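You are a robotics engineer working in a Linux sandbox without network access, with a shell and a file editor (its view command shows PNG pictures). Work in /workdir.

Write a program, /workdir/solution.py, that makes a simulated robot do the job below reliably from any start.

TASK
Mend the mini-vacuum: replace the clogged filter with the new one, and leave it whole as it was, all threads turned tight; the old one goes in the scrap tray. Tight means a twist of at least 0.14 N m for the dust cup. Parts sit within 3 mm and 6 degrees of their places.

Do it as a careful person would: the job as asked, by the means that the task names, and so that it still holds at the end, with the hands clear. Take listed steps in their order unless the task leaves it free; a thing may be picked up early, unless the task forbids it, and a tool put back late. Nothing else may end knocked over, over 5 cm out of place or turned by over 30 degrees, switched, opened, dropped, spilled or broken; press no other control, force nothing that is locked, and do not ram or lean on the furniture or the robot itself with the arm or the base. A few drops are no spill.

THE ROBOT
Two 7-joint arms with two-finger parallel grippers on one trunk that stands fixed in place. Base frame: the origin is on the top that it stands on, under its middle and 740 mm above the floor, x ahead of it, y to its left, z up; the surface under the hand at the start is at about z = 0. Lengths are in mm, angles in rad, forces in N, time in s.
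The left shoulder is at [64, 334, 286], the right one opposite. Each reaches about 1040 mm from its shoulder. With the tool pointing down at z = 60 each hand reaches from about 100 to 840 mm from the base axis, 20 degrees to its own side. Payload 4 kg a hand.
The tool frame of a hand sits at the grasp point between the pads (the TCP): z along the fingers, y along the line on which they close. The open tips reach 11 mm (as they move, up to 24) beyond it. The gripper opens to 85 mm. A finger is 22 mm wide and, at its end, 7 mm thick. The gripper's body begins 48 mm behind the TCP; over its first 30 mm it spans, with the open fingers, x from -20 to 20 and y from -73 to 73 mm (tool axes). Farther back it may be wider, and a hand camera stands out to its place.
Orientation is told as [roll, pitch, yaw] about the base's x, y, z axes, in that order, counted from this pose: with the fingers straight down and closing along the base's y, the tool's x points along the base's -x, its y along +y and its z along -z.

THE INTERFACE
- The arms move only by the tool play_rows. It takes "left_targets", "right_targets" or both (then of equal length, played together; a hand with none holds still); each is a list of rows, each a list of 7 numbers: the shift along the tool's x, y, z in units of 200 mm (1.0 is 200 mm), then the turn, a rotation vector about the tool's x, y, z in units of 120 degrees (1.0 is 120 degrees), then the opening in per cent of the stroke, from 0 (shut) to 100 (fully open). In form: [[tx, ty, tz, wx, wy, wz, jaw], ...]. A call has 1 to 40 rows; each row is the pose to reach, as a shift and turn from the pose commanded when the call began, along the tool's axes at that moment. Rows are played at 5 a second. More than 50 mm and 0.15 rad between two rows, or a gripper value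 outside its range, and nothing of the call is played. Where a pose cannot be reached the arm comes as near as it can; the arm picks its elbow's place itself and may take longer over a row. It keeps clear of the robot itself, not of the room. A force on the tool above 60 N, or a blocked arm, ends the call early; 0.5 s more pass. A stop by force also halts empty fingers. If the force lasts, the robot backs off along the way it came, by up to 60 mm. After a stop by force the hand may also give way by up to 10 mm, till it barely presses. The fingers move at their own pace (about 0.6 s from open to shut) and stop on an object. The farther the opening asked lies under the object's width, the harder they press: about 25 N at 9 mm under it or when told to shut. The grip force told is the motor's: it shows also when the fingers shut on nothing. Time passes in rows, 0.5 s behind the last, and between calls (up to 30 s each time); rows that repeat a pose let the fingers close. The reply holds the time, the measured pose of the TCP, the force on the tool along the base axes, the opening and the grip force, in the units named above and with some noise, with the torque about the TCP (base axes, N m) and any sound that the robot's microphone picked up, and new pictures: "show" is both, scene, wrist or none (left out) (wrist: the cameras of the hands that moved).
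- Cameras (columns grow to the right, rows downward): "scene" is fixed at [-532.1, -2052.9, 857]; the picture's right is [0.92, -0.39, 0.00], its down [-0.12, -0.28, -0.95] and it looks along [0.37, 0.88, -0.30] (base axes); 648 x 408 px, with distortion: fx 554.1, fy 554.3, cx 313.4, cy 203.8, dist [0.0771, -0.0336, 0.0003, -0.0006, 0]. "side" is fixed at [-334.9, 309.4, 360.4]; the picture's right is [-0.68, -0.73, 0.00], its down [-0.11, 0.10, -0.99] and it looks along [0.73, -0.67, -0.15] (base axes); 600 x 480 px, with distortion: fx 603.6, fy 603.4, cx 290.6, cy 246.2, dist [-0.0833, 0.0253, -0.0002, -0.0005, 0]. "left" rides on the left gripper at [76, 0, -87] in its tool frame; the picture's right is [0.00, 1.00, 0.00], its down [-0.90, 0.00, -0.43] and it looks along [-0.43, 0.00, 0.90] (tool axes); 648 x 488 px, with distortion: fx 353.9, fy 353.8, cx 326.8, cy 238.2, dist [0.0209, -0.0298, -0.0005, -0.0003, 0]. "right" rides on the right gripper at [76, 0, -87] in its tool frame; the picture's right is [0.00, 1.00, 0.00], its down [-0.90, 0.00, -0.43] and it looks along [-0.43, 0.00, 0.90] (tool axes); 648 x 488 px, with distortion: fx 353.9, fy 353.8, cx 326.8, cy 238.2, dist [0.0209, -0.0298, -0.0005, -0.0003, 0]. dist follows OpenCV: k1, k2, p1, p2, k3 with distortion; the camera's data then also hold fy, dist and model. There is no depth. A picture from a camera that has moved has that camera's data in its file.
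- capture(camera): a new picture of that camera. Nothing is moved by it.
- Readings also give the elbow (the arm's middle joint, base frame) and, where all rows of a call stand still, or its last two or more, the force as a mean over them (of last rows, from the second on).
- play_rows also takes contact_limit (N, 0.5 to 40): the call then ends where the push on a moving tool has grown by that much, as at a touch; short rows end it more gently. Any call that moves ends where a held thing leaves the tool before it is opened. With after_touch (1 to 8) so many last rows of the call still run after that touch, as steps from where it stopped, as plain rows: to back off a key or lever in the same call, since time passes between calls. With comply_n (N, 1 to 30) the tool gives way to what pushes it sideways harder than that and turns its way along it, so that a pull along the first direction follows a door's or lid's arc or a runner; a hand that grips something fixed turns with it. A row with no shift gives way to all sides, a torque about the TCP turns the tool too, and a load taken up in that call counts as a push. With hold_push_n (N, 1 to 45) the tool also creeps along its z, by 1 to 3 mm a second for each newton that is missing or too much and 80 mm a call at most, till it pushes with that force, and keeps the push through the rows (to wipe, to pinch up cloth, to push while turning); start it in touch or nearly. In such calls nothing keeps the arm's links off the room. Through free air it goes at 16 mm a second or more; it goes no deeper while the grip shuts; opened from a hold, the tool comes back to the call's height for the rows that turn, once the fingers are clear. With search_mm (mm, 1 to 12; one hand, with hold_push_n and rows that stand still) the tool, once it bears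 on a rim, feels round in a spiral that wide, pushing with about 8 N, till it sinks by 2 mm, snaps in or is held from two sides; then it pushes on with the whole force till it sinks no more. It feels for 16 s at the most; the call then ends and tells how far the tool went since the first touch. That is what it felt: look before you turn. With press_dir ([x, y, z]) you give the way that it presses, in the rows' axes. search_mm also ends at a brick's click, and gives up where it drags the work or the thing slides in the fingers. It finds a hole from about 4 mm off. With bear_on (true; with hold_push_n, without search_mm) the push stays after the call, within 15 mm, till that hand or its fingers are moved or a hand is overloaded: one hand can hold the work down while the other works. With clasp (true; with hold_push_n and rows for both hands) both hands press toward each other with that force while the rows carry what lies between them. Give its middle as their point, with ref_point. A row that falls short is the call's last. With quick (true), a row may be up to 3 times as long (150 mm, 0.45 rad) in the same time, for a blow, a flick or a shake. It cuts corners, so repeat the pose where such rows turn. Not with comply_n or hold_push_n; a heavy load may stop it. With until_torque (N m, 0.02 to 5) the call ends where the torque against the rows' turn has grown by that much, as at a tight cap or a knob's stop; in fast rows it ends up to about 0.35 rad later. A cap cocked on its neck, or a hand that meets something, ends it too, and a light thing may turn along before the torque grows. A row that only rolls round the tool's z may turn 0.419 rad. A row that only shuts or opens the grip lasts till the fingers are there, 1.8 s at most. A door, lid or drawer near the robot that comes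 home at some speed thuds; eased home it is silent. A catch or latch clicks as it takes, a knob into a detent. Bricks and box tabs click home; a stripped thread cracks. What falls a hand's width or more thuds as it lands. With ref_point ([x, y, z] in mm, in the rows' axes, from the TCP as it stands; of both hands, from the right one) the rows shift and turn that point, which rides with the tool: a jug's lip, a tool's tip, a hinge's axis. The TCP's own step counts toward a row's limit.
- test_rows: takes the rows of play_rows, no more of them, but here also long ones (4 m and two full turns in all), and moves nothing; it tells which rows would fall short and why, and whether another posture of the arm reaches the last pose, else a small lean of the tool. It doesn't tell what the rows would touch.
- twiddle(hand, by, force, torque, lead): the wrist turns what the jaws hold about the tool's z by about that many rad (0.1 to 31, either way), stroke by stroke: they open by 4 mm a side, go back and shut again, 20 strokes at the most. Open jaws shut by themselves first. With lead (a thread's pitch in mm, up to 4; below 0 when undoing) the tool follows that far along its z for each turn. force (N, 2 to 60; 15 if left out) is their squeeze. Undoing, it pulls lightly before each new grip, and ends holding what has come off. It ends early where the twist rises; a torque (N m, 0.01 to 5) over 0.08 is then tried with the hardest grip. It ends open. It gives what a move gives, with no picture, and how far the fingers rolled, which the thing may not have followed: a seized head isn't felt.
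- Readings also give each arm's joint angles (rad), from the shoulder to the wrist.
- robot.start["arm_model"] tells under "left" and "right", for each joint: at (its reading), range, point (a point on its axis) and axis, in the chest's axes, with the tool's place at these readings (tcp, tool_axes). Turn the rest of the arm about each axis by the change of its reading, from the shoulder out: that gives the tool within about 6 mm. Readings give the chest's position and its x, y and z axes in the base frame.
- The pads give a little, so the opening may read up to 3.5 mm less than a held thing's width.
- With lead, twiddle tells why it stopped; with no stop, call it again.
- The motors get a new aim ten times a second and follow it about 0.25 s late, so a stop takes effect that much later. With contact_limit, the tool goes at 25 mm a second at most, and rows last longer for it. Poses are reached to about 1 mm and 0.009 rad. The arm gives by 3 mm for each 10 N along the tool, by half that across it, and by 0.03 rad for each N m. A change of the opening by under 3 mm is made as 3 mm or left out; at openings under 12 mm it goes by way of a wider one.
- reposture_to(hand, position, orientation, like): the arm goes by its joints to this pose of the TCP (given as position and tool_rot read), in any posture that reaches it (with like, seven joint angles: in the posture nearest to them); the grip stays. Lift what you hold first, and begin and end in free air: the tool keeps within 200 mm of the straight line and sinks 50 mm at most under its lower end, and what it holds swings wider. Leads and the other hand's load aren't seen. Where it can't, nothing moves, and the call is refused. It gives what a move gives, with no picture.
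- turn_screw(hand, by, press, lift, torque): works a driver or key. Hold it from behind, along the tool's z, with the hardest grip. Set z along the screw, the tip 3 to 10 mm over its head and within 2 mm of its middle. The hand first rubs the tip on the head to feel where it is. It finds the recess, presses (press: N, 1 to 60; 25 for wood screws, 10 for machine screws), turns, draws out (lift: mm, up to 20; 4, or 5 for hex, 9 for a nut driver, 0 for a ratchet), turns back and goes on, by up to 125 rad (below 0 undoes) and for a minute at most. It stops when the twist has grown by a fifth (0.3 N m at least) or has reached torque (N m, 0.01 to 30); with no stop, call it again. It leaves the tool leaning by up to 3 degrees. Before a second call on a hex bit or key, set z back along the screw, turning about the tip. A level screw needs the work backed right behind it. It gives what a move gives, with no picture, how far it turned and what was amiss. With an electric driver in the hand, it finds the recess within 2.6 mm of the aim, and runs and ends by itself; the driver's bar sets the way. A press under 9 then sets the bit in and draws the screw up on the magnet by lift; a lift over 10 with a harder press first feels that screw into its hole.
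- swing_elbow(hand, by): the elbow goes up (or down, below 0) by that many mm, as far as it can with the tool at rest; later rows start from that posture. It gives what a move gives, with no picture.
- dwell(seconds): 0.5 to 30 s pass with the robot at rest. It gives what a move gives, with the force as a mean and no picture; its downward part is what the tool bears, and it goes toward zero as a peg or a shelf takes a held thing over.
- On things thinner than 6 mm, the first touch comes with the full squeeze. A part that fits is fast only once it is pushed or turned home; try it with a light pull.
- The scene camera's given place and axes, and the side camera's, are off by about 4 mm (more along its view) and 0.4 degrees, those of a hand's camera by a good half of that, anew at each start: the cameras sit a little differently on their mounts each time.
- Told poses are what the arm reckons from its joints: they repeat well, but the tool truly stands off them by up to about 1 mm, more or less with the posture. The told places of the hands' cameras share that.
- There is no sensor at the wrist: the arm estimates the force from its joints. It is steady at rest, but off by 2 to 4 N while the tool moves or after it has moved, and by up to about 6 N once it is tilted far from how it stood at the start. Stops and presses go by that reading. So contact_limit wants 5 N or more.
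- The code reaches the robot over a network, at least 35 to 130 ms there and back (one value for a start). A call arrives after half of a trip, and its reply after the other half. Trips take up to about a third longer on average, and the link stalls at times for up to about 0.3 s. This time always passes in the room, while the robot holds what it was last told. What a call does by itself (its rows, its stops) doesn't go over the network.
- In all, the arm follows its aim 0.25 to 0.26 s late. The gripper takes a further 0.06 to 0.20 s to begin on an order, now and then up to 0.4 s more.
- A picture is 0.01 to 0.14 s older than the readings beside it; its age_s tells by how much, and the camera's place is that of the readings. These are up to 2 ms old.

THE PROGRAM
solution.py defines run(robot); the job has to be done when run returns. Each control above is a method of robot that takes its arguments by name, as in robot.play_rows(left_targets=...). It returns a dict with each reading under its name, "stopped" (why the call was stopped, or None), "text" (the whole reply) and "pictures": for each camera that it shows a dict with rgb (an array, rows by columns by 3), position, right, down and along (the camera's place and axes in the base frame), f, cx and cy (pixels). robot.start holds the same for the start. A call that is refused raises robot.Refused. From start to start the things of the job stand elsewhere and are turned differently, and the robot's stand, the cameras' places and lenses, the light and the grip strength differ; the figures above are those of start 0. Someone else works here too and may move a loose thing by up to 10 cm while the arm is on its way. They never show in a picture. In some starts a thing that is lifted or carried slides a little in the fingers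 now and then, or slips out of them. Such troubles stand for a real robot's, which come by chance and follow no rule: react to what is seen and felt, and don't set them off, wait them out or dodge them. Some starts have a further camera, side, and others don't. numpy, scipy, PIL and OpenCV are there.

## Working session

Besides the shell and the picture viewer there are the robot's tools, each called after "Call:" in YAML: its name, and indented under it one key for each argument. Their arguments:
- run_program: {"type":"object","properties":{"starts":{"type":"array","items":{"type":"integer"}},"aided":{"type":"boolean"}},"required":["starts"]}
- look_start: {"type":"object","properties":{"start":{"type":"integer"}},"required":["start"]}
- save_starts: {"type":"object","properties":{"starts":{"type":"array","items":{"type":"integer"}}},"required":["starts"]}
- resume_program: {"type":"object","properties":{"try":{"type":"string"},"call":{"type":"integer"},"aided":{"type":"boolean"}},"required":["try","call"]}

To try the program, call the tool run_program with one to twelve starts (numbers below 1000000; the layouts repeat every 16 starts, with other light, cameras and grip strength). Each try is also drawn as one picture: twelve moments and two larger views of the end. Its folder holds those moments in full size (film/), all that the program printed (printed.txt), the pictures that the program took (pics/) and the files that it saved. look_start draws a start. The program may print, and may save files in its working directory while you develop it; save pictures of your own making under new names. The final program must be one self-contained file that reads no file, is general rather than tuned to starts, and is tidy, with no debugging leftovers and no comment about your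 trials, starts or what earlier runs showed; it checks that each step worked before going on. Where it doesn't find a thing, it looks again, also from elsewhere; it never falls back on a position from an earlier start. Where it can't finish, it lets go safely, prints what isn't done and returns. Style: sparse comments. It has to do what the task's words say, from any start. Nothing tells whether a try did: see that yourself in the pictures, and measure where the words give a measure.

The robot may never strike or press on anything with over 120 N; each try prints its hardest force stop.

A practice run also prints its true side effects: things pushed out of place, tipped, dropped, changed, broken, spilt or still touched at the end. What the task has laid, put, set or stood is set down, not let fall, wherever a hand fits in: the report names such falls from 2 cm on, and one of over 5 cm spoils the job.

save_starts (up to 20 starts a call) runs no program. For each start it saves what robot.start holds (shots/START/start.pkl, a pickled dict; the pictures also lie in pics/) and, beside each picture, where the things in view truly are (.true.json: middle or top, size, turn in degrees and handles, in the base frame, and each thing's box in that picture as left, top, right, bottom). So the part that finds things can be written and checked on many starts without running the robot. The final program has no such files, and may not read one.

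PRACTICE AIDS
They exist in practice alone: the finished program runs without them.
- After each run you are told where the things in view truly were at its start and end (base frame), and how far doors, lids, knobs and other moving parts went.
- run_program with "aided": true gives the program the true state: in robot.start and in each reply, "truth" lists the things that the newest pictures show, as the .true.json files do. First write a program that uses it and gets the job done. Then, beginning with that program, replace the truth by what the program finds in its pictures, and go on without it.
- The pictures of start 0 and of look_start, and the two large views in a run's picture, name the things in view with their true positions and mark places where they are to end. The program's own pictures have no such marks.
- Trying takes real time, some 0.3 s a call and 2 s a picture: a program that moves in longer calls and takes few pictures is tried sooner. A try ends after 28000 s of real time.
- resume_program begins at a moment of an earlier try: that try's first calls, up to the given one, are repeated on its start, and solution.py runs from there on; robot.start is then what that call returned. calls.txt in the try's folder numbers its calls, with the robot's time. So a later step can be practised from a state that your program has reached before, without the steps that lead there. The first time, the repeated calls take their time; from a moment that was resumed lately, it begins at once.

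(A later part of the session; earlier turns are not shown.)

```bash
cd /workdir && cat src/job.py
```

```text
WORK_AREA = np.array([290.0, -250.0])
HOLD_HEIGHT, HOLD_TILT, HOLD_SHORT = 102.0, -78 * DEG, 7.0
BENT_OVER = [0.25, 0.1, 0.0, 2.2, 0.2, -0.8, 0.0]
THREAD = 2 * np.pi * TURNS
TORQUE = 0.25
LIGHT_GRIP = 32.3
# Fingers that shut further would catch a slipping cup by its nozzle and pull that off.
CUP_GRIP = 39.0
# On the filter's cap the sleeve tips toward the camera more readily than away from it.
SET_BACK = 0.9
# The way of the sleeve's mouth over the filter's cap: offset toward its low side, height and lean.
HOOK = [(5, 12, 0.45), (5, 1.5, 0.45), (-1.5, 1.2, 0.45), (-2, -1.8, 0.22), (-2, -5, 0), (0, -10, 0)]


class Job(Planner):
    def __init__(self, robot):
        super().__init__(robot)
        self.gate = self.gape = 0
        self.mishaps, self.bumps, self.tight, self.nozzle_off = [], [], False, False
        self.waiting, self.left_gate = self.left.unwound([530, 190, 440, 160 * DEG, HOLD_TILT]), None

    # ---- moving

    def travel(self, hand, goal, then=None):
        """Go to a pose by a clear way, if the arm can, and can go on from there to a further pose."""
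        load = self.held.load(*self.in_hand) if self.held and hand is self.right else None
        for _, poses in zip(range(5), routes(hand, goal, self.solids(hand), load)):
            if hand.can_follow(poses if then is None else np.vstack([poses, hand.line(goal, then)])):
                if hand is self.right:
                    self.gate = 0
                stop = hand.play(poses)
                self.check_held()
                if stop:
                    raise Trouble(f"the {hand.side} arm was stopped on its way: {stop}")
                hand.reckon()
                return True
        return False

    def unwind(self, hand, pose, like):
        """Near the upright, the upper arm winds joints 1 and 3 against each other; undo that at a pose in free air."""
        if abs(hand.joints[2]) > 0.7 and self.travel(hand, pose):
            with suppress(hand.robot.Refused):
                hand.reposture(pose, like)

    def unwind_right(self):
        if not self.held:
            reach = WORK_AREA - self.right.shoulder[:2]
            heading = np.arctan2(reach[1], reach[0])
            self.unwind(self.right, np.r_[WORK_AREA, 380, heading + np.pi, 0], [heading, 0.0, 0.0, 1.8, 0.0, 1.55, 0.0])

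    def go_above(self, poses, cost, sighting=False):
        """Go above the best of these poses that can be reached; for sighting, so that the camera sees past the load."""
        self.unwind_right()
        cost = cost + sum(6 * nearness(poses, pose) for pose in self.bumps)
        for _ in range(8):
            if not np.isfinite(cost).any():
                break
            best = poses[np.argmin(cost)]
            aside = 0
            if sighting:
                aside = np.interp(best[4], [-0.87, 0, 0.87], [65, 32, -22]) + 1.3 * (self.held.radius - 17)
            gate = shifted(best, GATE * UP + aside * level(best[3]))
            if self.travel(self.right, gate, then=best):
                self.gate = gate[2]
                return best
            cost += 2 * nearness(poses, best)
            cost[(poses == best).all(1)] = np.inf
        raise NoWay("there is no clear way for the right hand")

    def rise(self):
        if self.right.aim[2] < self.gate - 1:
            self.right.move(raised(self.right.aim, self.gate - self.right.aim[2]), step=12)
            self.right.reckon()
        self.check_held()

    def check_held(self):
        part = self.held
        if part and not self.right.holds():
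            self.held, part.place, part.foot = None, None, self.right.pose[:3]
            raise Trouble(f"the {part.name} slipped out of the fingers")

    # ---- looking

    def overview(self, centre):
        """Views of a place from high up and from four sides."""
        hand, views = self.right, []
        reach = centre - hand.shoulder[:2]
        yaws = np.arctan2(reach[1], reach[0]) + np.array([40, 130, 220, 310]) * DEG
        poses = hand.unwound(np.c_[np.r_[centre, 380] - 80 * level(yaws), yaws, np.zeros(4)])
        hand.jaw = hand.jaw if self.held else 85
        self.unwind_right()
        for pose in poses[::-1 if hand.posture(hand.aim)[4] > 0 else 1]:
            if self.travel(hand, pose):
                views.append(self.eyes.shot())
        return self.eyes.develop(views) if len(views) > 1 else []

    def rounds(self, centre):
        """Overviews of a place, then of the places round it."""
        for shift in ((0, 0), (0, -130), (0, 130), (130, 0), (-100, 0)):
            views = self.overview(centre + shift)
            if views:
                yield centre + shift, views

    def survey(self):
        cup, eyes = self.cup, self.eyes
        for centre, views in self.rounds(WORK_AREA):
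            cup.foot = search(views, cup.look, grid(centre, 250, 5, cup.seat), UP)[0]
            if cup.foot is not None and eyes.calibrate(views, cup) > 0.42:
                break
        else:
            raise Trouble("the vacuum is not to be seen")
        self.stand = cup.foot[:2]
        if np.linalg.norm(self.stand - centre) > 120:
            centre, views = self.stand, self.overview(self.stand) or views
        self.settle(cup, cup.foot, UP)
        close = []
        for roll in (1.6, -0.5, -2.6):
            self.go_above(*self.wound(roll))
            close.append(eyes.look())
        eyes.calibrate(views + close, cup)
        self.stand, eyes.table_views = cup.foot[:2], views
        for part in (cup, self.shroud, self.sleeve, self.old):
            self.settle(part, np.r_[self.stand, part.seat], UP)
        self.tray = eyes.find_tray(views, centre)
        if self.tray is None:
            self.seek_tray()
        if not self.find(self.new, views, centre):
            self.seek(self.new)

    def seek_tray(self):
        for centre, views in self.rounds(self.stand):
            self.tray = self.eyes.find_tray(views, centre)
            if self.tray is not None:
                return
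        raise Trouble("the scrap tray is not to be seen")

    def find(self, part, views, centre):
        """Search views for a part, however it has come to rest."""
        screens, found = self.things([part]), []
        for feet, ups in self.resting(part, centre):
            foot, axis, score = search(views, part.look, feet, ups, part.length / 2, screens)
            found.append((foot, axis, score))
            if part.foot is None and score > 0.62:
                break
            if 0.25 < score < 0.85:
                middle = foot + part.length / 2 * axis
                askew = fit(views, part.look, foot, axis, 10 * np.eye(3), 0.4 * across(axis), middle, screens)
                if askew[2] > score + 0.1:
                    found.append(askew)
        else:
            found.append(search(views, part.look, *self.perching(part), part.length / 2, screens, free=True))
        foot, axis, score = max(found, key=lambda placement: placement[2])
        if score > 0.42:
            self.settle(part, foot, axis)
        return score > 0.42

    def seek(self, part):
        last = self.stand if part.foot is None else part.foot[:2]
        for centre, views in self.rounds(self.stand + np.clip((last - self.stand) / 2, -60, 60)):
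            tray = self.eyes.find_tray(views, centre)
            self.tray = self.tray if tray is None else tray
            self.review(views, centre)
            if self.find(part, views, centre):
                return
        raise Stranded(f"the {part.name} is not to be seen")

    def review(self, views, centre):
        """Follow up parts that have been knocked or moved aside."""
        for part, place in [(part, part.place) for part in self.parts if part.place in (TABLE, TRAY)]:
            try:
                self.locate(part, views)
            except Trouble:
                if not self.find(part, views, centre):
                    part.place = place

    def locate(self, part, views, height=0.0):
        """Make sure that a part is about where it is believed to be, to within this height, and note just where."""
        shifts = np.diag([6, 6, height]) if height else 6 * LEVEL
        turns = [0.12 * UP] if abs(part.axis[2]) < 0.9 else []
        foot, axis, score = fit(views, part.look, part.foot, part.axis, shifts, turns, part.middle, self.things([part]))
        if score < 0.4:
            part.place = None
            raise Trouble(f"the {part.name} is not where it was")
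        self.settle(part, foot, axis)

    def watch_held(self):
        """See how the part sits in the fingers."""
        part, view = self.held, self.eyes.look()
        look = sleeve_look(self.right.opening) if part is self.sleeve else part.look
        self.in_hand = self.eyes.in_hand(view, look, self.in_hand)
        part.foot, part.axis = view.tcp + view.tool @ self.in_hand[0], view.tool @ self.in_hand[1]
        return view

    def sight_seat(self, view):
        """The middle of the part that the held one goes over, and that of its seat."""
        if self.held is self.new:
            foot, _, score = fit([view], MOTOR_LOOK, np.r_[self.stand, 0], UP, np.diag([5, 5, 3]),
                                 screens=self.things(motor=False))
            self.stand = foot[:2] if score > 0.6 else self.stand
            return self.stand, self.stand
        below = {self.sleeve: self.new, self.shroud: self.sleeve, self.cup: self.shroud}[self.held]
        self.locate(below, [view], 3)
        if below.place != STAND:
            raise Trouble(f"the {below.name} is not in its seat")
        entry = below.foot[:2]
        return entry, (entry + self.stand) / 2 if self.held is self.shroud else entry

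    # ---- the left hand

    def ready_left(self):
        """Bend the left wrist over, so that it can grip from the side with its camera on top."""
        left = self.left
        if not self.travel(left, left.unwound([440, 230, 450, 165 * DEG, -30 * DEG])):
            raise Trouble("the left arm cannot get out of the way")
        left.reposture(self.waiting, BENT_OVER)

    def hold_motor(self):
        if self.left_gate is not None:
            return
        left = self.left
        poses = left.unwound(spread(np.r_[self.stand, HOLD_HEIGHT], np.arange(40, 125, 5) * DEG, [HOLD_TILT]))
        ahead = axes(poses)[:, :, 2]
        poses[:, :3] -= HOLD_SHORT * ahead
        gates = poses - np.c_[40 * ahead - 45 * UP, np.zeros((len(poses), 2))]
        solids = self.solids(left, [part for part in self.parts if part.place == STAND], other_arm=False, motor=False)
        room = np.min([clearance(left, poses + share * (gates - poses), 85, solids) for share in (0, 0.5, 1)], 0)
        cost = left.strain(poses) + np.exp(-room / 8) + (poses[:, 3] - 70 * DEG) ** 2
        for best in np.argsort(cost)[:4]:
            if room[best] > -2 and self.travel(left, gates[best], then=poses[best]):
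                break
        else:
            raise Trouble("the left hand cannot get at the motor unit")
        self.left_gate = gates[best]
        if left.move(poses[best], step=5, rest=1, contact_limit=10):
            raise Trouble("the left hand met something beside the motor unit")
        left.trim(poses[best])
        if abs(left.grip(0) - 55) > 4:
            raise Trouble("the left hand has not got hold of the motor unit")

    def release_motor(self):
        if self.left_gate is not None:
            gate, self.left_gate = self.left_gate, None
            self.left.grip(85)
            self.left.move(gate, step=15)
            self.travel(self.left, self.waiting)
            self.unwind(self.left, self.waiting, BENT_OVER)

    # ---- the right hand

    def approach(self, part, plan, gape):
        """Bring the open fingers round a part, looking twice on the way, as it may be moved meanwhile."""
        right = self.right
        right.jaw = self.gape = gape
        for _ in range(4):
            pose = self.go_above(*plan())
            for height in (42, 0):
                middle, axis = part.middle, part.axis
                self.locate(part, [self.eyes.look()])
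                if np.linalg.norm(part.middle - middle) > 5 or part.axis @ axis < 0.997:
                    break
                pose = shifted(pose, part.middle - middle)
                if right.move(raised(pose, height), step=5, contact_limit=9):
                    self.bumps.append(pose)
                    part.place = STAND if part.place == STAND else None
                    raise Trouble(f"the fingers met something beside the {part.name}")
            else:
                return
            self.rise()
        raise Trouble(f"the {part.name} does not stay put")

    def grasp(self, part, plan, gape, by_ends=False):
        right, width = self.right, part.length if by_ends else 2 * part.radius
        self.approach(part, plan, gape)
        right.shut = CUP_GRIP if part is self.cup else 0
        if not (16 if part is self.sleeve else width - 5) < right.grip(right.shut) < width + 5:
            part.place = None
            raise Trouble(f"the fingers missed the {part.name}")
        self.held, self.in_hand = part, gripped(part, right.pose, by_ends)
        part.place, part.spin = HAND, part.spin - right.pose[3]

    def comes_free(self):
        stop = self.right.move(raised(self.right.aim, 15), step=5, contact_limit=12)
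        self.check_held()
        return not stop

    def lift(self):
        if not self.comes_free():
            name = self.held.name
            self.let_go()
            raise Trouble(f"the {name} is stuck")
        self.rise()
        self.watch_held()

    def let_go(self):
        part, right = self.held, self.right
        part.spin += right.pose[3]
        foot, axis = right.pose[:3] + right.rotation @ self.in_hand[0], right.rotation @ self.in_hand[1]
        self.gape = part.gape_for(self.in_hand)
        right.grip(self.gape)
        self.held = None
        self.settle(part, foot, axis)
        self.rise()

    def lower(self, pose):
        """Set the held part down on the table or in the tray."""
        right = self.right
        if not right.move(raised(pose, 12), step=5, contact_limit=10):
            right.move(raised(pose, -8), step=2, contact_limit=6)
        self.check_held()
        return right.pose[2] - pose[2] < 9

    def upright_at(self, centre, height, lean=0.0):
        """The pose that has the foot of the held part there, at the hand's present yaw."""
        return carrying(np.r_[centre, height][None], self.right.aim[3:4], self.in_hand, lean)[0]

    def insert(self, entry, seat):
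        """Lower the held part over what stands on the motor unit and into its seat, feeling for it at the end."""
        part, right = self.held, self.right
        home = self.upright_at(seat, part.seat)
        if tip_height(home, right.opening) < NECK - 1:
            return False
        way = [(seat, NECK)] if part is self.new else [(entry, 184), (entry, 152), (seat, NECK + 5)]
        clear, *way = (self.upright_at(centre, height) for centre, height in way)
        right.move(raised(home, GATE), rest=1)
        if right.move(clear, step=5, rest=1, contact_limit=10):
            return False
        right.trim(clear)
        right.move(*way, raised(home, -6), step=3, contact_limit=6)
        for _ in range(2):
            self.check_held()
            if right.pose[2] - home[2] > 2.5:
                down = (-UP @ right.rotation).tolist()
                right.play(np.array([right.aim] * 2), hold_push_n=8, search_mm=4, press_dir=down)
        self.check_held()
        return right.pose[2] - home[2] < 3.5

    def round_out(self, centre):
        """The grip squashes the empty sleeve. Let out on the filter's cap, it takes the cap in and then stays round."""
        right = self.right
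        rest = self.upright_at(centre + SET_BACK * level(right.aim[3])[:2], FILTER_TOP)
        right.move(raised(rest, 8), step=8, rest=1)
        right.trim(raised(rest, 8))
        right.move(raised(rest, -1.5), step=1.5, contact_limit=5)
        self.check_held()
        right.play(np.array([right.aim] * 5), LIGHT_GRIP)
        right.move(raised(right.aim, -2.5), step=1)
        right.grip(0)
        self.check_held()

    def hook(self, centre, side):
        """Poses that put the round sleeve over the filter's cap at a slant, which centres it, and straighten it."""
        ahead = level(self.right.aim[3])[:2]
        return np.array([self.upright_at(centre + side * out * ahead, FILTER_TOP + up, side * lean)
                         for out, up, lean in HOOK])

    def hook_on(self, centre):
        right, hooks = self.right, np.array([self.hook(centre, side) for side in (1, -1)])
        clear, *way = hooks[np.argmin(self.rate_on_stand(self.sleeve, hooks[:, 0]))]
        right.move(clear, step=8, turn=0.08, rest=1)
        right.trim(clear)
        right.move(*way, step=2.5, turn=0.05, contact_limit=8)
        self.check_held()

    def hook_further(self, centre):
        """Go on with a sleeve that has tipped and caught the cap by its low side; pulled off, it drags the filter."""
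        right, sleeve = self.right, self.sleeve
        way = self.hook(centre, np.copysign(1, sleeve.axis @ level(right.aim[3])))[2:]
        caught = right.opening >= LIGHT_GRIP and sleeve.foot[2] - sleeve.radius * sleeve.lean < FILTER_TOP - 2
        if not (caught and np.isfinite(self.rate_on_stand(sleeve, way)).all()):
            return False
        right.move(*way, step=2.5, turn=0.05, contact_limit=8)
        self.check_held()
        return True

    def over_cap(self):
        sleeve = self.sleeve
        self.watch_held()
        highest = sleeve.foot[2] + sleeve.radius * sleeve.lean
        return self.right.opening >= LIGHT_GRIP and sleeve.lean < 0.2 and highest < FILTER_TOP - 1

    def slip_over(self, centre):
        """Get the sleeve's mouth over the filter's cap, see that it is, and slide it down."""
        right, sleeve = self.right, self.sleeve
        if right.opening < LIGHT_GRIP:
            self.round_out(centre)
        else:
            self.hook_on(centre)
        if not (self.over_cap() or self.hook_further(centre) and self.over_cap()):
            return False
        home = self.upright_at(centre, sleeve.seat)
        right.move(self.upright_at(centre, sleeve.foot[2]), step=2, turn=0.05)
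        right.move(raised(home, max(NECK + 1 - tip_height(home, right.opening), -1)), step=4, contact_limit=8)
        self.check_held()
        return right.pose[2] - home[2] < 32

    def fit_on(self):
        part = self.held
        for _ in range(3):
            poses, cost = self.placings(part, STAND, self.in_hand)
            if part is self.cup:
                # Begun at this heading, the thread's fixed length ends with the nozzle pointing as it did.
                cost = cost + 20 * abs(wrap(part.spin + poses[:, 3] - THREAD))
            self.go_above(poses, cost, sighting=True)
            entry, seat = self.sight_seat(self.watch_held())
            if self.slip_over(seat) if part is self.sleeve else self.insert(entry, seat):
                break
            self.rise()
            self.watch_held()
        else:
            raise Trouble(f"the {part.name} does not go home")
        self.let_go()
        part.foot, part.axis = np.r_[seat, part.seat], UP
        self.locate(part, [self.eyes.look()], 0 if part is self.cup else 9)

    def put(self, place):
        part = self.held
        planned = self.go_above(*self.placings(part, place, self.in_hand))
        foot, axis = planned[:3] + axes(planned) @ self.in_hand[0], axes(planned) @ self.in_hand[1]
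        lean, spot = slant(self.in_hand) - planned[4], (foot + part.length / 2 * axis) * [1, 1, 0]
        view = self.watch_held()
        if place == TRAY:
            self.tray = self.eyes.check_tray(view, self.tray, part.solids())
            if self.tray is None:
                raise Trouble("the scrap tray is not where it was")
        pose = carrying(foot[None], planned[3:4], self.in_hand, lean)[0]
        free = place == TRAY or self.eyes.still_bare(view, spot, part.radius + 2, part.solids())
        if not (free and self.lower(pose)):
            self.taken_spots.append(cylinder(spot, 20, 60))
            raise Trouble(f"something is in the way of the {part.name}")
        self.let_go()
        if abs(axis[2]) > 0.9:
            foot, axis = foot - part.radius * abs(np.sin(lean)) * UP, np.sign(axis[2]) * UP
        part.foot, part.axis = foot, axis
        self.locate(part, [self.eyes.look()])

    def set_aside(self):
        self.rise()
        try:
            self.put(TABLE)
        except NoWay:
            self.put(FLAT)

    def advance(self, part, goal):
        """Take a part to its goal, or a step toward it."""
        step = self.next_step(part, goal)
        if step is None:
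            part, step = self.blocker(part, goal)
        place, *grip = step
        if part.place == TABLE and place in (TABLE, FLAT):
            self.awkward_spots.append(part.middle)
        self.grasp(part, lambda: self.choose_grasp(part, place, *grip), *grip)
        self.lift()
        if place == STAND:
            self.fit_on()
        else:
            self.put(place)

    def recover(self, trouble):
        """After a mishap, get the right hand clear; gives up after many."""
        self.mishaps.append(str(trouble))
        if isinstance(trouble, Stranded) or len(self.mishaps) > 12 or self.mishaps.count(str(trouble)) > 4:
            raise trouble
        print(f"Trying again: {trouble}.")
        if not self.held and self.gate:
            self.right.grip(self.gape)
        try:
            self.rise()
        except Trouble as further:
            self.recover(further)

    def arrange(self, *goals):
        """Bring parts to their places in this order, going back to any that turns out not to be there."""
        for _ in range(len(goals) + 20):
            try:
                if self.tray is None:
                    self.seek_tray()
                if self.held:
                    self.set_aside()
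                self.release_motor()
                lost = [part for part in self.parts if part.place is None]
                pending = [(part, place) for part, place in goals if part.place != place]
                if lost:
                    self.seek(lost[0])
                elif pending:
                    self.advance(*pending[0])
                else:
                    return
            except Trouble as trouble:
                self.recover(trouble)
        raise Stranded("the parts do not stay where they are put")

    # ---- the thread

    def wound(self, roll):
        """Poses on the cup in which the last joint stands near this angle."""
        poses, cost = self.grasps(self.cup, self.cup.gape)
        return poses, np.where(np.isinf(cost), np.inf, abs(self.right.posture(poses)[4] - roll))

    def take_cup(self, roll):
        """Hold the motor unit and grip the cup on it."""
        self.hold_motor()
        self.grasp(self.cup, lambda: self.wound(roll), self.cup.gape)
        self.in_hand = self.in_hand[0], -UP

    def twist(self, angle, pitch, **options):
        """Turn the held cup about its axis, stroke by stroke; returns the angle turned."""
        cup, right, way, turned = self.cup, self.right, np.sign(angle), 0.0

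        def helix(by, pitch):
            angles = np.linspace(0, by, int(abs(by) / 0.14) + 2)[1:]
            feet = cup.foot + angles[:, None] * pitch / (2 * np.pi) * UP
            return carrying(feet, right.aim[3] + angles, self.in_hand)

        while abs(angle - turned) > DEG:
            begin, room = right.aim[3], 2.7 - way * right.posture(right.aim)[4]
            if room < min(1, abs(angle - turned)):
                right.grip(68)
                right.play(helix(-way * min(5.4 - room, abs(angle - turned) + 1), 0))
                right.grip(CUP_GRIP)
                cup.spin += begin - right.aim[3]
                continue
            stop = right.play(helix(way * min(room, abs(angle - turned)), pitch), **options)
            turned += right.aim[3] - begin
            cup.foot = cup.foot + (right.aim[3] - begin) * pitch / (2 * np.pi) * UP
            if stop:
                break
        return turned

    def unscrew(self):
        """Ends with the cup free in the right hand, or fallen from it."""
        cup, angle = self.cup, THREAD + 50 * DEG
        while True:
            try:
                self.take_cup(-2.6)
                angle = max(angle - self.twist(angle, PITCH), np.pi)
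                cup.seat = CUP_SEAT + PITCH * TURNS
                if not self.comes_free():
                    self.let_go()
                    self.settle(cup, np.r_[self.stand, cup.seat], UP)
                    raise Trouble("the dust cup is still on its thread")
                self.rise()
                self.watch_held()
                return
            except Trouble as trouble:
                self.recover(trouble)
                self.release_motor()
                if cup.place is None:
                    self.seek(cup)
                if cup.place != STAND:
                    return

    def screw_on(self):
        """Returns whether the thread ran its length and came tight."""
        cup, right = self.cup, self.right
        self.take_cup(2.6)
        cup.foot = cup.foot - UP
        turned = -self.twist(45 * DEG - THREAD, PITCH, until_torque=0.3)
        reply = right.call("twiddle", by=14, force=25, lead=PITCH, torque=TORQUE)
        turned += reply["fingers rolled"]
        self.let_go()
        cup.seat, cup.spin = CUP_SEAT, 0.0
        self.settle(cup, np.r_[self.stand, cup.seat], UP)
        return "rose to the torque" in (reply["stopped"] or "") and turned > THREAD - 90 * DEG

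    def close_up(self):
        cup = self.cup
        while True:
            self.arrange(*[(part, STAND) for part in (self.new, self.sleeve, self.shroud, cup)])
            try:
                came_tight = self.screw_on()
                self.release_motor()
                views = self.overview(self.stand) or [self.eyes.look()]
                self.locate(cup, views, 6)
                self.tight = came_tight and cup.place == STAND
                if self.tight:
                    return views
                self.settle(cup, np.r_[self.stand, cup.seat], UP)
                self.recover(Trouble("the dust cup has not come down tight"))
                self.unscrew()
            except Trouble as trouble:
                self.recover(trouble)

    # ---- the job

    def mend(self):
        cup, shroud, sleeve, old, new = self.parts
        self.ready_left()
        self.survey()
        self.unscrew()
        self.arrange((cup, TABLE), (shroud, TABLE), (sleeve, TABLE), (old, TRAY))
        views = self.close_up()
        self.nozzle_off = not self.eyes.shows(views, cup.foot + (cup.length - 6) * UP, "dark")
        try:
            self.locate(old, views)
        except Trouble as trouble:
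            self.recover(trouble)
        self.arrange((old, TRAY))
        if self.undone():
            raise Stranded("the vacuum is not whole")

    def empty_right(self):
        with suppress(Exception):
            if self.held:
                self.set_aside()
        if self.held:
            self.right.move(raised(self.right.aim, 20 - self.right.aim[2]), step=4, contact_limit=6)
            self.let_go()

    def clear_right(self):
        if self.gate:
            self.right.grip(self.gape)
        self.gate = 330
        self.rise()

    def retire(self):
        """Leave both hands empty, open and clear; a step that fails does not keep the others from being tried."""
        for step in (self.empty_right, self.clear_right, self.release_motor):
            with suppress(Exception):
                step()

    def undone(self):
        missing = [f"the {part.name} is not in its seat" for part in (self.new, self.sleeve, self.shroud, self.cup)
                   if part.place != STAND]
        if not self.tight:
            missing.append("the dust cup has not been turned tight")
        if self.nozzle_off:
            missing.append("the nozzle is not on the dust cup")
        if self.old.place != TRAY:
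            missing.append("the clogged filter is not in the scrap tray")
        return missing


def run(robot):
    job = Job(robot)
    try:
        job.mend()
        print("Done: the new filter is in, the dust cup is tight and the old filter is in the scrap tray.")
    except Exception as trouble:
        print(f"Stopped, because {trouble}.")
        print(f"Not done: {'; '.join(job.undone()) or 'the last check'}.")
    job.retire()
```

```bash
cd /workdir && cat src/plan.py
```

```text
YAWS = np.arange(0, 360, 6) * DEG
TILTS = np.array([0, 10, -10, 20, -20, 30, -30, 40, -40, 50, -50]) * DEG
LYING_GRIPS = np.array([0.65, 0.8, 0.5, 0.3])
SPARE = 5


def spread(points, yaws, tilts):
    """All poses with these TCP points, yaws and tilts."""
    points = np.atleast_2d(points)
    index, yaw, tilt = (each.ravel() for each in np.meshgrid(np.arange(len(points)), yaws, tilts, indexing="ij"))
    return np.c_[points[index], yaw, tilt]


def slant(in_hand):
    """The tilt of the hand at which a part, held that way, is upright; nil for one held by its ends."""
    x, y, z = in_hand[1]
    return np.arctan2(-x, y * y - z)


def carrying(feet, yaws, in_hand, lean=0.0):
    """Poses that bring the foot of a held part to these points, with its axis leaning this far toward the yaws."""
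    poses = np.c_[feet, yaws, np.full(len(feet), wrap(slant(in_hand) - lean))]
    poses[:, :3] -= axes(poses) @ in_hand[0]
    return poses


def gripped(part, poses, by_ends):
    """Foot and axis of a part in the tool frame, once the fingers at these poses have centred and squared it."""
    tools = axes(poses)
    ups = unit(part.axis @ tools * ([0, 1, 0] if by_ends else [1, 0, 1]))
    middles = np.einsum("...ij,...i->...j", tools, part.middle - poses[..., :3]) * [1, 0, 1]
    return middles - part.length / 2 * ups, ups


def tip_height(poses, opening):
    return poses[..., 2] - fingertip(opening) * np.cos(poses[..., 4]) - 11 * abs(np.sin(poses[..., 4]))


def nearness(poses, pose):
    return np.exp(-np.linalg.norm((poses - pose) / [30, 30, 30, 0.4, 0.2], axis=1))


def possible(plan):
    return np.isfinite(plan[1]).any()


def outlook(plan, spare):
    """The cost of a plan if so many of its best poses should turn out to be out of the way."""
    return np.sort(plan[1])[spare:].min(initial=np.inf)


class Planner:
    """What is known of the workplace, and the choice of poses in it."""

    def __init__(self, robot):
        self.left, self.right = Hand(robot, "left"), Hand(robot, "right")
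        self.eyes = Eyes(robot, self.right)
        self.cup = Part("dust cup", CUP_LOOK, 28, 86, CUP_SEAT, 85, nozzle=45)
        self.shroud = Part("mesh shroud", SHROUD_LOOK, 21.5, 60, 118, 42, sway=15 * DEG)
        self.sleeve = Part("foam sleeve", sleeve_look(), 17.5, 44, 118, 38, sway=17 * DEG)
        self.old = Part("clogged filter", filter_look("tan", "brown", 1), 13, 60, 110, 50)
        self.new = Part("new filter", filter_look("white", "pale", 0.7), 13, 60, 110, 50)
        self.parts = [self.cup, self.shroud, self.sleeve, self.old, self.new]
        self.stand = self.tray = self.held = self.in_hand = None
        self.taken_spots, self.awkward_spots, self.standing_cost = [], [], {}

    def settle(self, part, foot, axis):
        """Note where a part is and what it rests on."""
        if part is self.sleeve and axis[2] < -0.5:
            foot, axis = foot + part.height * axis, -axis
        part.foot, part.axis = foot, axis
        if axis[2] > 0.99 and np.linalg.norm(foot[:2] - self.stand) < 6 and abs(foot[2] - part.seat) < 5.5:
            part.place, part.foot, part.axis = STAND, np.r_[foot[:2], part.seat], UP
        elif part.middle[2] > part.length / 2 + 12:
            part.place = PERCHED
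        elif self.tray is not None and tray_solid(self.tray)(part.middle * [1, 1, 0]) < -10:
            part.place = TRAY
        else:
            part.place = TABLE

    def things(self, without=(), motor=True):
        """The solids of the vacuum, the tray and the parts."""
        foot = np.r_[self.stand, 0]
        found = [cylinder(foot, 24, NECK), cylinder(foot, 28, 118)] if motor else []
        if self.tray is not None:
            found.append(tray_solid(self.tray, hollow=True))
        return found + [solid for part in self.parts if part.place and part not in without for solid in part.solids()]

    def solids(self, hand, without=(), other_arm=True, motor=True):
        """All that a hand has to keep clear of."""
        other = self.left if hand is self.right else self.right
        found = trunk() + [cylinder(hand.shoulder * [1, 1, 0], 57, 330)]
        if other_arm:
            found.append(balls(*other.body(other.pose, other.opening)))
        if self.stand is None:
            return found + [block((400, -200), (500, 900, 268))]
        return found + bench(self.stand) + self.taken_spots + self.things([self.held, *without], motor)

    def rate(self, poses, opening, solids, least=5.0):
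        """Cost of working at each pose, coming down from above; infinite where it won't do."""
        hand = self.right
        cost = np.maximum(hand.strain(poses), hand.strain(raised(poses, GATE)))
        room = np.where(np.isfinite(cost) & (abs(poses[:, 4]) < 76 * DEG), np.inf, -np.inf)
        for up in (0, 40, GATE):
            fine = np.flatnonzero(room >= least)
            for batch in np.array_split(fine, len(fine) // 300 + 1):
                here = clearance(hand, raised(poses[batch], up), opening, solids, floor=-2 - least)
                room[batch] = np.minimum(room[batch], here)
        cost += np.where(room < least, np.inf, 3 * np.exp(-np.maximum(room - least, 0) / 9))
        return cost + 2 * poses[:, 4] ** 2 + 0.8 * (abs(poses[:, 4]) > 0.1)

    def rate_on_stand(self, part, poses):
        """Cost of poses on the vacuum's axis, where the fingers work close to the neck."""
        stack = [other for other in self.parts if other.place == STAND] + [part]
        cost = self.rate(poses, part.gape, self.solids(self.right, stack, motor=False), least=0)
        return np.where(tip_height(poses, 2 * part.radius) > NECK + 1, cost, np.inf)

    def grasps(self, part, gape, by_ends=False):
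        """Poses to grip a part at, with their cost."""
        rise, heading = part.axis[2], np.arctan2(part.axis[1], part.axis[0])
        if by_ends:
            skews, alongs = [90, 90], [part.length / 2]
        elif abs(rise) > 0.6:
            skews, alongs = [0, 0], [part.grip if rise > 0 else part.height - part.grip]
        else:
            skews, alongs = [0, 0, 18, 18, -18, -18] if abs(rise) < 0.2 else [0, 0], part.height * LYING_GRIPS
        yaws = YAWS if abs(rise) > 0.99 else heading + np.multiply(skews, DEG) + np.pi * np.arange(len(skews))
        tilts = [0] if part is self.cup and part.place == STAND else TILTS
        poses = spread(part.foot + np.outer(alongs, part.axis), yaws, tilts)
        extra = np.repeat(np.arange(len(alongs)), len(yaws) * len(tilts))
        back = -axes(poses)[:, :, 2]
        aside = np.c_[unit(back - (back @ part.axis)[:, None] * part.axis), np.zeros((len(poses), 2))]
        if rise > 0.6:
            steep = poses[:, 4] > 0.5
            poses = np.vstack([poses, (poses + 7 * aside)[steep], (poses + 12 * aside)[steep]])
            extra = np.r_[extra, extra[steep] + 1.5, extra[steep] + 5]
        else:
            poses, extra = poses + part.shallow * aside, extra + 8 * abs(axes(poses)[:, :, 1] @ part.axis)
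        poses = self.right.unwound(poses)
        if np.linalg.norm(part.middle[:2] - self.stand) < 25:
            cost = self.rate_on_stand(part, poses)
        else:
            solids = self.solids(self.right, [part])
            cost = self.rate(poses, gape, solids, least=5 if rise > 0.99 and gape == part.gape else 0)
            shut = part.length if by_ends else SQUASHED if part is self.sleeve else 2 * part.radius
            cost[clearance(self.right, poses, shut, solids, floor=-np.inf) < 0] = np.inf
        return poses, np.where(clearance(self.right, poses, gape, part.solids()) > 0, cost + extra, np.inf)

    def room(self, part, spots):
        """How far a part's side would be from other things at these spots; nil where no bare table was seen."""
        apart = np.min([solid(spots + 8 * UP) for solid in self.solids(self.right, [part])], 0)
        return (np.minimum(apart, tray_solid(self.tray)(spots)) - part.radius) * self.eyes.bare(spots, part.radius + 2)

    def free_spots(self, part):
        """Spots of bare table for a part, and how much each would crowd what is needed later."""
        spots = grid(self.stand + (10, -30), 182, 14)
        apart = self.room(part, spots)
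        spots, crowding = spots[apart > 14], 2 * np.exp(-apart[apart > 14] / 20)
        needed = [(other.foot, 9 if other is self.new or other.axis[2] < 0.9 else 3)
                  for other in self.parts if other.place and other is not part]
        for place, weight in needed + [(self.tray, 5)] + [(spot, 12) for spot in self.awkward_spots]:
            crowding += weight * np.exp(-np.linalg.norm(spots[:, :2] - place[:2], axis=1) / 55)
        return spots, crowding

    def placings(self, part, place, in_hand):
        """Poses that set a part, held that way, down in a place, with their cost."""
        held_at = slant(in_hand)
        if place == STAND:
            yaws = YAWS - part.spin
            poses = self.right.unwound(carrying(np.tile(np.r_[self.stand, part.seat], (len(yaws), 1)), yaws, in_hand))
            return poses, self.rate_on_stand(part, poses)
        if place == TRAY:
            lean = 90 * DEG * np.round(held_at / (90 * DEG)) if abs(held_at) > 1 else 0.0
            offsets = np.array([(x, y) for x in (0, -14, 14, -27, 27) for y in (0, -16, 16)
                                if not lean or abs(x) + abs(y) < 15])
            spots = np.r_[self.tray[:2], TRAY_FLOOR] + offsets @ level(self.tray[2] + np.array([0, np.pi / 2]))
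            return self.landings(part, in_hand, spots, np.linalg.norm(offsets, axis=1) / 30, YAWS, lean, 5)
        spots, crowding = self.free_spots(part)
        if place == TABLE:
            plan = self.landings(part, in_hand, spots, crowding, YAWS[::3], 0.0, 10)
            if np.isfinite(outlook(plan, SPARE)) or not part.sway:
                return plan
            return self.landings(part, in_hand, spots, crowding + 3, YAWS[::3], np.copysign(part.sway, held_at), 6)
        lean = 0.0 if abs(in_hand[1][1]) > 0.5 else np.copysign(90 * DEG, held_at)
        poses, cost = self.landings(part, in_hand, spots, crowding, YAWS[::3], lean, 2)
        poses, cost = poses[np.isfinite(cost)], cost[np.isfinite(cost)]
        feet, ups = poses[:, :3] + axes(poses) @ in_hand[0], axes(poses) @ in_hand[1]
        if len(cost):
            anywhere = part is self.held or part.axis[2] < -0.6 and abs(held_at) > 105 * DEG
            cost += np.minimum(self.rate_lying(part, feet, ups), 30 if anywhere else np.inf)
            for reach in (part.radius / 2, part.length - part.radius / 2):
                cost[self.room(part, feet + reach * ups - part.radius * UP) < 5] = np.inf
        return poses, cost

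    def landings(self, part, in_hand, spots, extra, yaws, lean, least):
        """Poses that rest a held part on these spots with this lean, with their cost."""
        poses = carrying(np.repeat(spots, len(yaws), 0), np.tile(yaws, len(spots)), in_hand, lean)
        ups = axes(poses) @ in_hand[1]
        middles = part.radius * np.hypot(ups[:, 0], ups[:, 1]) + part.length / 2 * abs(ups[:, 2])
        poses[:, :3] += middles[:, None] * UP - part.length / 2 * ups
        poses = self.right.unwound(poses)
        cost = self.rate(poses, part.gape_for(in_hand), self.solids(self.right, [part]), least)
        return poses, cost + np.repeat(extra, len(yaws))

    def rate_lying(self, part, feet, ups):
        """Cost of standing a part up from where it would lie."""
        cost, solids = np.full(len(feet), np.inf), self.solids(self.right, [part])
        along = part.height * LYING_GRIPS[0]
        for tilt in TILTS[abs(TILTS) > 15 * DEG]:
            turn = np.pi * (tilt > 0)
            if tilt not in self.standing_cost:
                up, _, above = axes(np.r_[0, 0, 0, turn, tilt])
                in_hand = -part.shallow * above - along * up, up
                self.standing_cost[tilt] = outlook(self.placings(part, TABLE, in_hand), 2 * SPARE)
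            if np.isfinite(self.standing_cost[tilt]):
                yaws = np.arctan2(ups[:, 1], ups[:, 0]) + turn
                poses = self.right.unwound(np.c_[feet + along * ups + part.shallow * UP, yaws, 0 * yaws + tilt])
                cost = np.minimum(cost, self.standing_cost[tilt] + self.rate(poses, part.gape, solids))
        return cost

    def choose_grasp(self, part, place, gape, by_ends):
        """Grasps with their cost, which includes that of setting the part down in its next place."""
        poses, cost = self.grasps(part, gape, by_ends)
        feet, ups = gripped(part, poses, by_ends)
        coarse = np.c_[feet / 4, ups * 12].round().astype(int)
        kinds = np.unique(coarse, axis=0, return_inverse=True)[1].ravel()
        total, tried, spare = np.full(len(poses), np.inf), set(), SPARE if place in (TABLE, FLAT) else 0
        for i in np.argsort(cost):
            if np.isinf(cost[i]) or np.isfinite(total).any() and cost[i] > cost[total.argmin()] + 1.5:
                break
            if kinds[i] not in tried:
                tried.add(kinds[i])
                same = kinds == kinds[i]
                total[same] = cost[same] + outlook(self.placings(part, place, (feet[i], ups[i])), spare)
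        return poses, total

    def next_step(self, part, goal):
        """The next place for a part on its way to a goal and the grip for that, or None. One that has fallen over is
        first stood up, or laid so that it can be. The sleeve's ends are alike, so either may become its foot."""
        self.standing_cost = {}
        places = [goal, TABLE] if part.axis[2] > 0.6 else [TRAY] * (goal == TRAY) + [TABLE, FLAT]
        ends = [(part.foot, part.axis)]
        if part is self.sleeve and part.lean > 0.8:
            ends.append((part.foot + part.height * part.axis, -part.axis))
        for place, (gape, by_ends), end in product(dict.fromkeys(places), part.grips, ends):
            part.foot, part.axis = end
            if not (by_ends and place == TABLE) and possible(self.choose_grasp(part, place, gape, by_ends)):
                return place, gape, by_ends
        return None

    def blocker(self, part, goal):
        """The part that has to be moved before this one can be, and its next step."""
        others = [other for other in self.parts if other.place == TABLE and other is not part]
        for other in sorted(others, key=lambda other: np.linalg.norm(other.middle - part.middle)):
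            other.place = None
            freed = self.next_step(part, goal)
            other.place = TABLE
            step = freed and self.next_step(other, TABLE)
            if step:
                return other, step
        part.place = None
        raise Trouble(f"the hand cannot get at the {part.name}")

    def resting(self, part, centre):
        """Placements on the table or in the tray in which a part may be: upright, upside down, lying."""
        solids = self.solids(self.right, [part], other_arm=False)
        for step, axis in ((4, UP), (4, -UP), (7, None)):
            spots = grid(centre, 280, step)
            spots = spots[np.min([solid(spots + part.radius * UP) for solid in solids], 0) > 0.3 * part.radius]
            if self.tray is not None:
                spots[tray_solid(self.tray)(spots) < 0, 2] = TRAY_FLOOR
            if axis is None:
                spots, ways = headed(spots + part.radius * UP, np.arange(0, 360, 15))
                yield spots - part.length / 2 * ways, ways
            else:
                yield spots + part.length * (axis[2] < 0) * UP, axis

    def perching(self, part):
        """Placements on top of the motor unit, straight or askew."""
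        dice = np.random.default_rng(2)
        leans, heights = 75 * DEG * dice.random((30000, 1)) ** 1.5, 60 * dice.random(30000)
        ups = np.cos(leans) * UP + np.sin(leans) * level(dice.uniform(0, 2 * np.pi, 30000))
        spots = self.stand + dice.normal(size=(30000, 2)) * 6 - 12 * ups[:, :2]
        return np.c_[spots, part.seat + heights], ups
```

```bash
cd /workdir && cat src/core.py
```

```text
"""Replace the filter of the mini-vacuum.

The left hand keeps the motor unit from spinning, the right hand does the rest and looks with its camera.
A pose is (x, y, z, yaw, tilt): the jaws always close level, and a positive tilt swings the fingers toward yaw.
"""
from contextlib import suppress
from dataclasses import dataclass
from itertools import product

import cv2
import numpy as np
from scipy.optimize import least_squares
from scipy.spatial.transform import Rotation

DEG = np.pi / 180
UP = np.array([0.0, 0.0, 1.0])
LEVEL = np.eye(3)[:2]
DOWNWARD = np.diag([-1.0, 1.0, -1.0])
UPPER_ARM, FOREARM, WRIST = 421.0, 314.0, 309.5
GATE = 85.0


class Trouble(Exception):
    """A step did not work."""


class NoWay(Trouble):
    """The hand cannot get there."""


class Stranded(Trouble):
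    """Trying again would not help."""


def wrap(angle):
    return (angle + np.pi) % (2 * np.pi) - np.pi


def unit(v):
    return v / np.maximum(np.linalg.norm(v, axis=-1, keepdims=True), 1e-9)


def dot(a, b):
    return (a * b).sum(-1)


def level(angles):
    return np.stack([np.cos(angles), np.sin(angles), 0 * angles], -1)


def axes(pose):
    """Tool axes of poses, as columns."""
    c, s = np.cos(pose[..., 3]), np.sin(pose[..., 3])
    ct, st = np.cos(pose[..., 4]), np.sin(pose[..., 4])
    return np.stack([np.stack([-ct * c, -ct * s, -st], -1), np.stack([-s, c, 0 * s], -1),
                     np.stack([st * c, st * s, -ct], -1)], -1)


def shifted(pose, by):
    return pose + np.r_[by, 0, 0]


def raised(pose, by):
    return shifted(pose, by * UP)


def cylinder(foot, radius, height, axis=UP):
    def distance(p):
        along = (p - foot) @ axis
        out = np.sqrt(np.maximum(dot(p - foot, p - foot) - along ** 2, 0))
        return np.maximum(out - radius, np.maximum(along - height, -along))
    return distance


def block(middle, size, yaw=0.0, ramp=False, hollow=False):
    """A box on the table; a ramp rises along its x, a hollow one is only its walls."""
    c, s = np.cos(yaw), np.sin(yaw)

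    def distance(p):
        dx, dy = p[..., 0] - middle[0], p[..., 1] - middle[1]
        x, y = c * dx + s * dy, c * dy - s * dx
        side = np.maximum(abs(x) - size[0] / 2, abs(y) - size[1] / 2)
        gap = np.maximum(np.maximum(side, -side - 4) if hollow else side, p[..., 2] - size[2])
        if ramp:
            gap = np.maximum(gap, (p[..., 2] * size[0] - (x + size[0] / 2) * size[2]) / np.hypot(size[0], size[2]))
        return gap
    return distance


def balls(centres, radii):
    def distance(p):
        square = dot(p, p)[..., None] - 2 * p @ centres.T + dot(centres, centres)
        return (np.sqrt(np.maximum(square, 0)) - radii).min(-1)
    return distance


def fingertip(opening):
    return np.interp(opening, [0, 26, 56, 70, 85], [24, 23.5, 21, 17, 11])


def hand_balls(opening):
    """The gripper with its camera and wrist as balls (x, y, z, radius) in the tool frame."""
    half, tip = opening / 2, fingertip(opening)
    shape = [(0, 0, -85, 37), (50, 0, -102, 20), (-38, 0, -100, 25), (58, 0, -150, 26)]
    shape += [(x, 0, z, 16) for x in (73, 90) for z in (-91, -106)]
    shape += [(0, 0, z, 38) for z in (-115, -145, -175)] + [(0, 0, z, 44) for z in (-215, -260, -305)]
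    for side in (-1, 1):
        shape += [(x, side * (half + 6), tip - back, 7.5) for x in (-5, 5) for back in (7, 18, 29)]
        shape += [(0, side * (half + 14), tip - 47, 19), (0, side * (half / 2 + 36), tip - 72, 19),
                  (0, side * (half / 4 + 45), -80, 19), (56, side * 23, -150, 26), (22, side * 23, -150, 26)]
    return np.array(shape, float)


class Hand:
    """One arm: its readings, its reach and its moves."""

    def __init__(self, robot, side):
        self.robot, self.side = robot, side
        start = robot.start
        base = np.array(start["arm_model"][side]["point"][0]) + start["chest position"]
        self.shoulder = np.array([base[0], base[1], start["chest position"][2]])
        self.read(start)
        self.jaw, self.shut = self.opening, 0.0

    def read(self, reply, aim=None):
        """Take in a reply; aim is the pose commanded, if the call got there."""
        position = np.array(reply[self.side + "_position"], float)
        self.rotation = Rotation.from_euler("xyz", reply[self.side + "_tool_rot"]).as_matrix() @ DOWNWARD
        _, y, z = self.rotation.T
        yaw = np.arctan2(-y[0], y[1])
        self.pose = self.unwound(np.r_[position, yaw, np.arctan2(z[0] * np.cos(yaw) + z[1] * np.sin(yaw), -z[2])])
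        self.opening, self.joints = reply[self.side + "_opening"], reply[self.side + "_joint angles"]
        self.aim = self.pose.copy() if aim is None else aim.copy()
        self.aim_rotation = self.rotation if aim is None else axes(aim)

    def posture(self, pose):
        """Elbow, wrist and the wrist's three angles, with the elbow up."""
        tool = axes(pose)
        wrist = pose[..., :3] - WRIST * tool[..., 2]
        reach = wrist - self.shoulder
        span = np.linalg.norm(reach, axis=-1)
        out = unit(reach * [1, 1, 0])
        rise = np.arcsin(reach[..., 2] / span) + np.arccos(
            np.clip((UPPER_ARM ** 2 + span ** 2 - FOREARM ** 2) / (2 * UPPER_ARM * span), -1, 1))
        elbow = self.shoulder + UPPER_ARM * (np.cos(rise)[..., None] * out + np.sin(rise)[..., None] * UP)
        fore, elbow_axis = unit(wrist - elbow), np.cross(UP, out)
        hinge = unit(np.cross(fore, tool[..., 2]) + 0.02 * elbow_axis)
        bent_over = pose[..., 4] < -1 if self.side == "left" else dot(hinge, elbow_axis) < 0
        hinge = hinge * np.where(bent_over, -1, 1)[..., None]
        swivel = np.arccos(np.clip(dot(hinge, elbow_axis), -1, 1))
        bend = np.arccos(np.clip(dot(fore, tool[..., 2]), -1, 1))
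        roll = np.arctan2(dot(np.cross(hinge, tool[..., 1]), tool[..., 2]), -dot(hinge, tool[..., 1]))
        rough = pose[..., 3] - np.arctan2(out[..., 1], out[..., 0]) - np.pi
        return elbow, wrist, swivel, bend, rough + wrap(roll - rough)

    def unwound(self, poses):
        """The same poses with the yaw that the last joint reaches them at."""
        poses = np.array(poses, float)
        roll = self.posture(poses)[4]
        poses[..., 3] += wrap(roll) - roll
        return poses

    def strain(self, poses):
        """How awkward poses are for the arm; infinite where it cannot take them."""
        _, wrist, swivel, bend, roll = self.posture(poses)
        span = np.linalg.norm(wrist - self.shoulder, axis=-1)
        cost = 0.1 * roll ** 2 + np.maximum(abs(roll) - 2, 0) * 3 + np.maximum(285 - span, 0) / 25
        if self.side == "right":
            cost += swivel ** 2 * np.where(bend < 0.6, 2, 0.5)
        return np.where((span > 254) & (span < 715) & (bend < 1.95) & (abs(roll) < 2.85), cost, np.inf)

    def body(self, poses, opening, load=None):
        """Centres and radii of the balls that make up forearm, hand and load."""
        shape = hand_balls(opening)
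        if load is not None:
            shape = np.vstack([shape, load])
        centres = poses[..., None, :3] + shape[:, :3] @ np.swapaxes(axes(poses), -1, -2)
        elbow, wrist = self.posture(poses)[:2]
        links = [wrist + (elbow - wrist) * share for share in (0.2, 0.4, 0.6, 0.8, 1.0)]
        return np.concatenate([centres, np.stack(links, -2)], -2), np.r_[shape[:, 3], [48] * len(links)]

    def rows(self, poses, jaw):
        turns = Rotation.from_matrix(self.aim_rotation.T @ axes(poses)).as_rotvec()
        for before, turn in zip(turns, turns[1:]):
            if np.linalg.norm(turn - before) > np.pi:
                turn -= 2 * np.pi * unit(turn)
        shifts = (poses[:, :3] - self.aim[:3]) @ self.aim_rotation / 200
        return np.c_[shifts, turns / (120 * DEG), np.full(len(poses), min(jaw / 0.85, 100))].tolist()

    def holds(self):
        return self.opening > self.shut + 8

    def play(self, poses, jaw=None, **options):
        """Play poses as rows; returns why they were cut short, or None."""
        self.jaw = self.jaw if jaw is None else jaw
        while len(poses):
            batch = poses[:40]
            reply = self.robot.play_rows(**{self.side + "_targets": self.rows(batch, self.jaw)}, **options)
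            stop = reply["stopped"] or ("out of reach" if "out of reach" in reply["text"] else None)
            self.read(reply, None if stop or "hold_push_n" in options else batch[-1])
            if stop and not ("left the tool" in stop and self.holds()):
                return stop
            done = np.linalg.norm((batch - self.pose) * [1, 1, 1, 200, 200], axis=1).argmin() + 1 if stop else 40
            poses = poses[done:]
        return None

    def move(self, *stops, step=30.0, turn=0.13, rest=0, **options):
        """Go straight from stop to stop."""
        poses = []
        for a, b in zip((self.aim,) + stops, stops):
            count = int(max(1, np.ceil(np.linalg.norm((b - a)[:3]) / step), np.ceil(np.hypot(*(b - a)[3:]) / turn)))
            poses += list(np.linspace(a, b, count + 1)[1:])
        return self.play(np.array(poses + [stops[-1]] * rest), **options)

    def reckon(self):
        """In free air the reading tells what is commanded, which is not known well after a stop or a push."""
        shift = self.pose - self.aim
        turn = Rotation.from_matrix(self.aim_rotation.T @ self.rotation).as_rotvec()
        self.aim = self.aim + shift * np.clip(np.linalg.norm(shift[:3]) / 2, 0.3, 1)
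        turn *= np.clip(np.linalg.norm(turn) / 0.02, 0.3, 1)
        self.aim_rotation = self.aim_rotation @ Rotation.from_rotvec(turn).as_matrix()

    def trim(self, pose):
        """In free air, take out the error that is left at a pose."""
        if np.linalg.norm(self.pose[:3] - pose[:3]) > 0.8:
            self.reckon()
            self.move(pose, rest=1)

    def grip(self, jaw):
        self.play(self.aim[None], jaw)
        return self.opening

    def call(self, name, **arguments):
        reply = getattr(self.robot, name)(hand=self.side, **arguments)
        self.read(reply)
        return reply

    def reposture(self, pose, like):
        turn = Rotation.from_matrix(axes(pose) @ DOWNWARD).as_euler("xyz")
        self.call("reposture_to", position=pose[:3].tolist(), orientation=turn.tolist(), like=like)

    def can_follow(self, poses):
        some = poses[np.unique(np.linspace(0, len(poses) - 1, 40).round().astype(int))]
        reply = self.robot.test_rows(**{self.side + "_targets": self.rows(some, self.jaw)})
        return "fall short" not in reply["text"]

    def line(self, a, b):
        """Poses from a to b, swinging round the arm's own base."""
        ends = np.array([a, b], float)
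        reach = ends[:, :2] - self.shoulder[:2]
        ends[:, 0], ends[:, 1] = np.hypot(*reach.T), np.arctan2(reach[:, 1], reach[:, 0])
        change = ends[1] - ends[0]
        length = np.linalg.norm([change[0], change[1] * ends[:, 0].max(), change[2]])
        count = int(max(1, np.ceil(length / 28), np.ceil(np.hypot(*change[3:]) / 0.13)))
        poses = ends[0] + np.arange(1, count + 1)[:, None] / count * change
        poses[:, :2] = self.shoulder[:2] + poses[:, :1] * np.c_[np.cos(poses[:, 1]), np.sin(poses[:, 1])]
        return poses


def clearance(hand, poses, opening, solids, load=None, floor=-3.0):
    """Least distance from the arm at each pose to the solids and to a floor."""
    centres, radii = hand.body(poses, opening, load)
    least = (centres[..., 2] - radii).min(-1) - floor
    for solid in solids:
        least = np.minimum(least, (solid(centres) - radii).min(-1))
    return least


def routes(hand, goal, solids, load=None):
    """Clear ways for the hand to a pose, low and short ones first."""
    start = hand.aim
    opening = max(hand.jaw, hand.opening)
    at_ends = clearance(hand, np.array([start, goal]), opening, solids, load) - 1.5
    ways = [[]] if np.linalg.norm((goal - start)[:2]) < 80 or min(start[2], goal[2]) > 190 else []
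    for height in (190, 230, 270, 320, 370, 420):
        ups = []
        for end in (start, goal):
            rise, back = max(height - end[2], 0), -axes(end)[:, 2]
            ups.append([raised(end, rise)] + ([shifted(end, back * rise / back[2])] if 0.4 < back[2] < 0.99 else []))
        ways += [[a, b] for a in ups[0] for b in ups[1]]
    dice = np.random.default_rng(0)
    for count in range(300):
        via = (start + goal) / 2 + dice.normal(size=5) * [90, 90, 0, 0.6, 0.2]
        via[2] = dice.uniform(250, 450)
        lift = dice.uniform(0, 1, 2) * np.maximum(via[2] - [start[2], goal[2]], 0)
        turning = [np.r_[via[:3], end[3], 0] for end in (start, goal)] if count % 2 else [via]
        ways.append([raised(start, lift[0]), *turning, raised(goal, lift[1])])
    for margin in (25, 12):
        for way in ways:
            stops = [start] + way + [goal]
            poses = np.vstack([hand.line(a, b) for a, b in zip(stops, stops[1:]) if abs(a - b).max() > 1e-6] or [goal])
            away = [np.linalg.norm(poses[:, :3] - end[:3], axis=1) for end in (start, goal)]
            need = np.minimum(margin, np.minimum(at_ends[0] + away[0] / 8, at_ends[1] + away[1] / 8))
            if np.isfinite(hand.strain(poses[away[0] > 20])).all() and (
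                    clearance(hand, poses, opening, solids, load) >= need).all():
                yield poses
```

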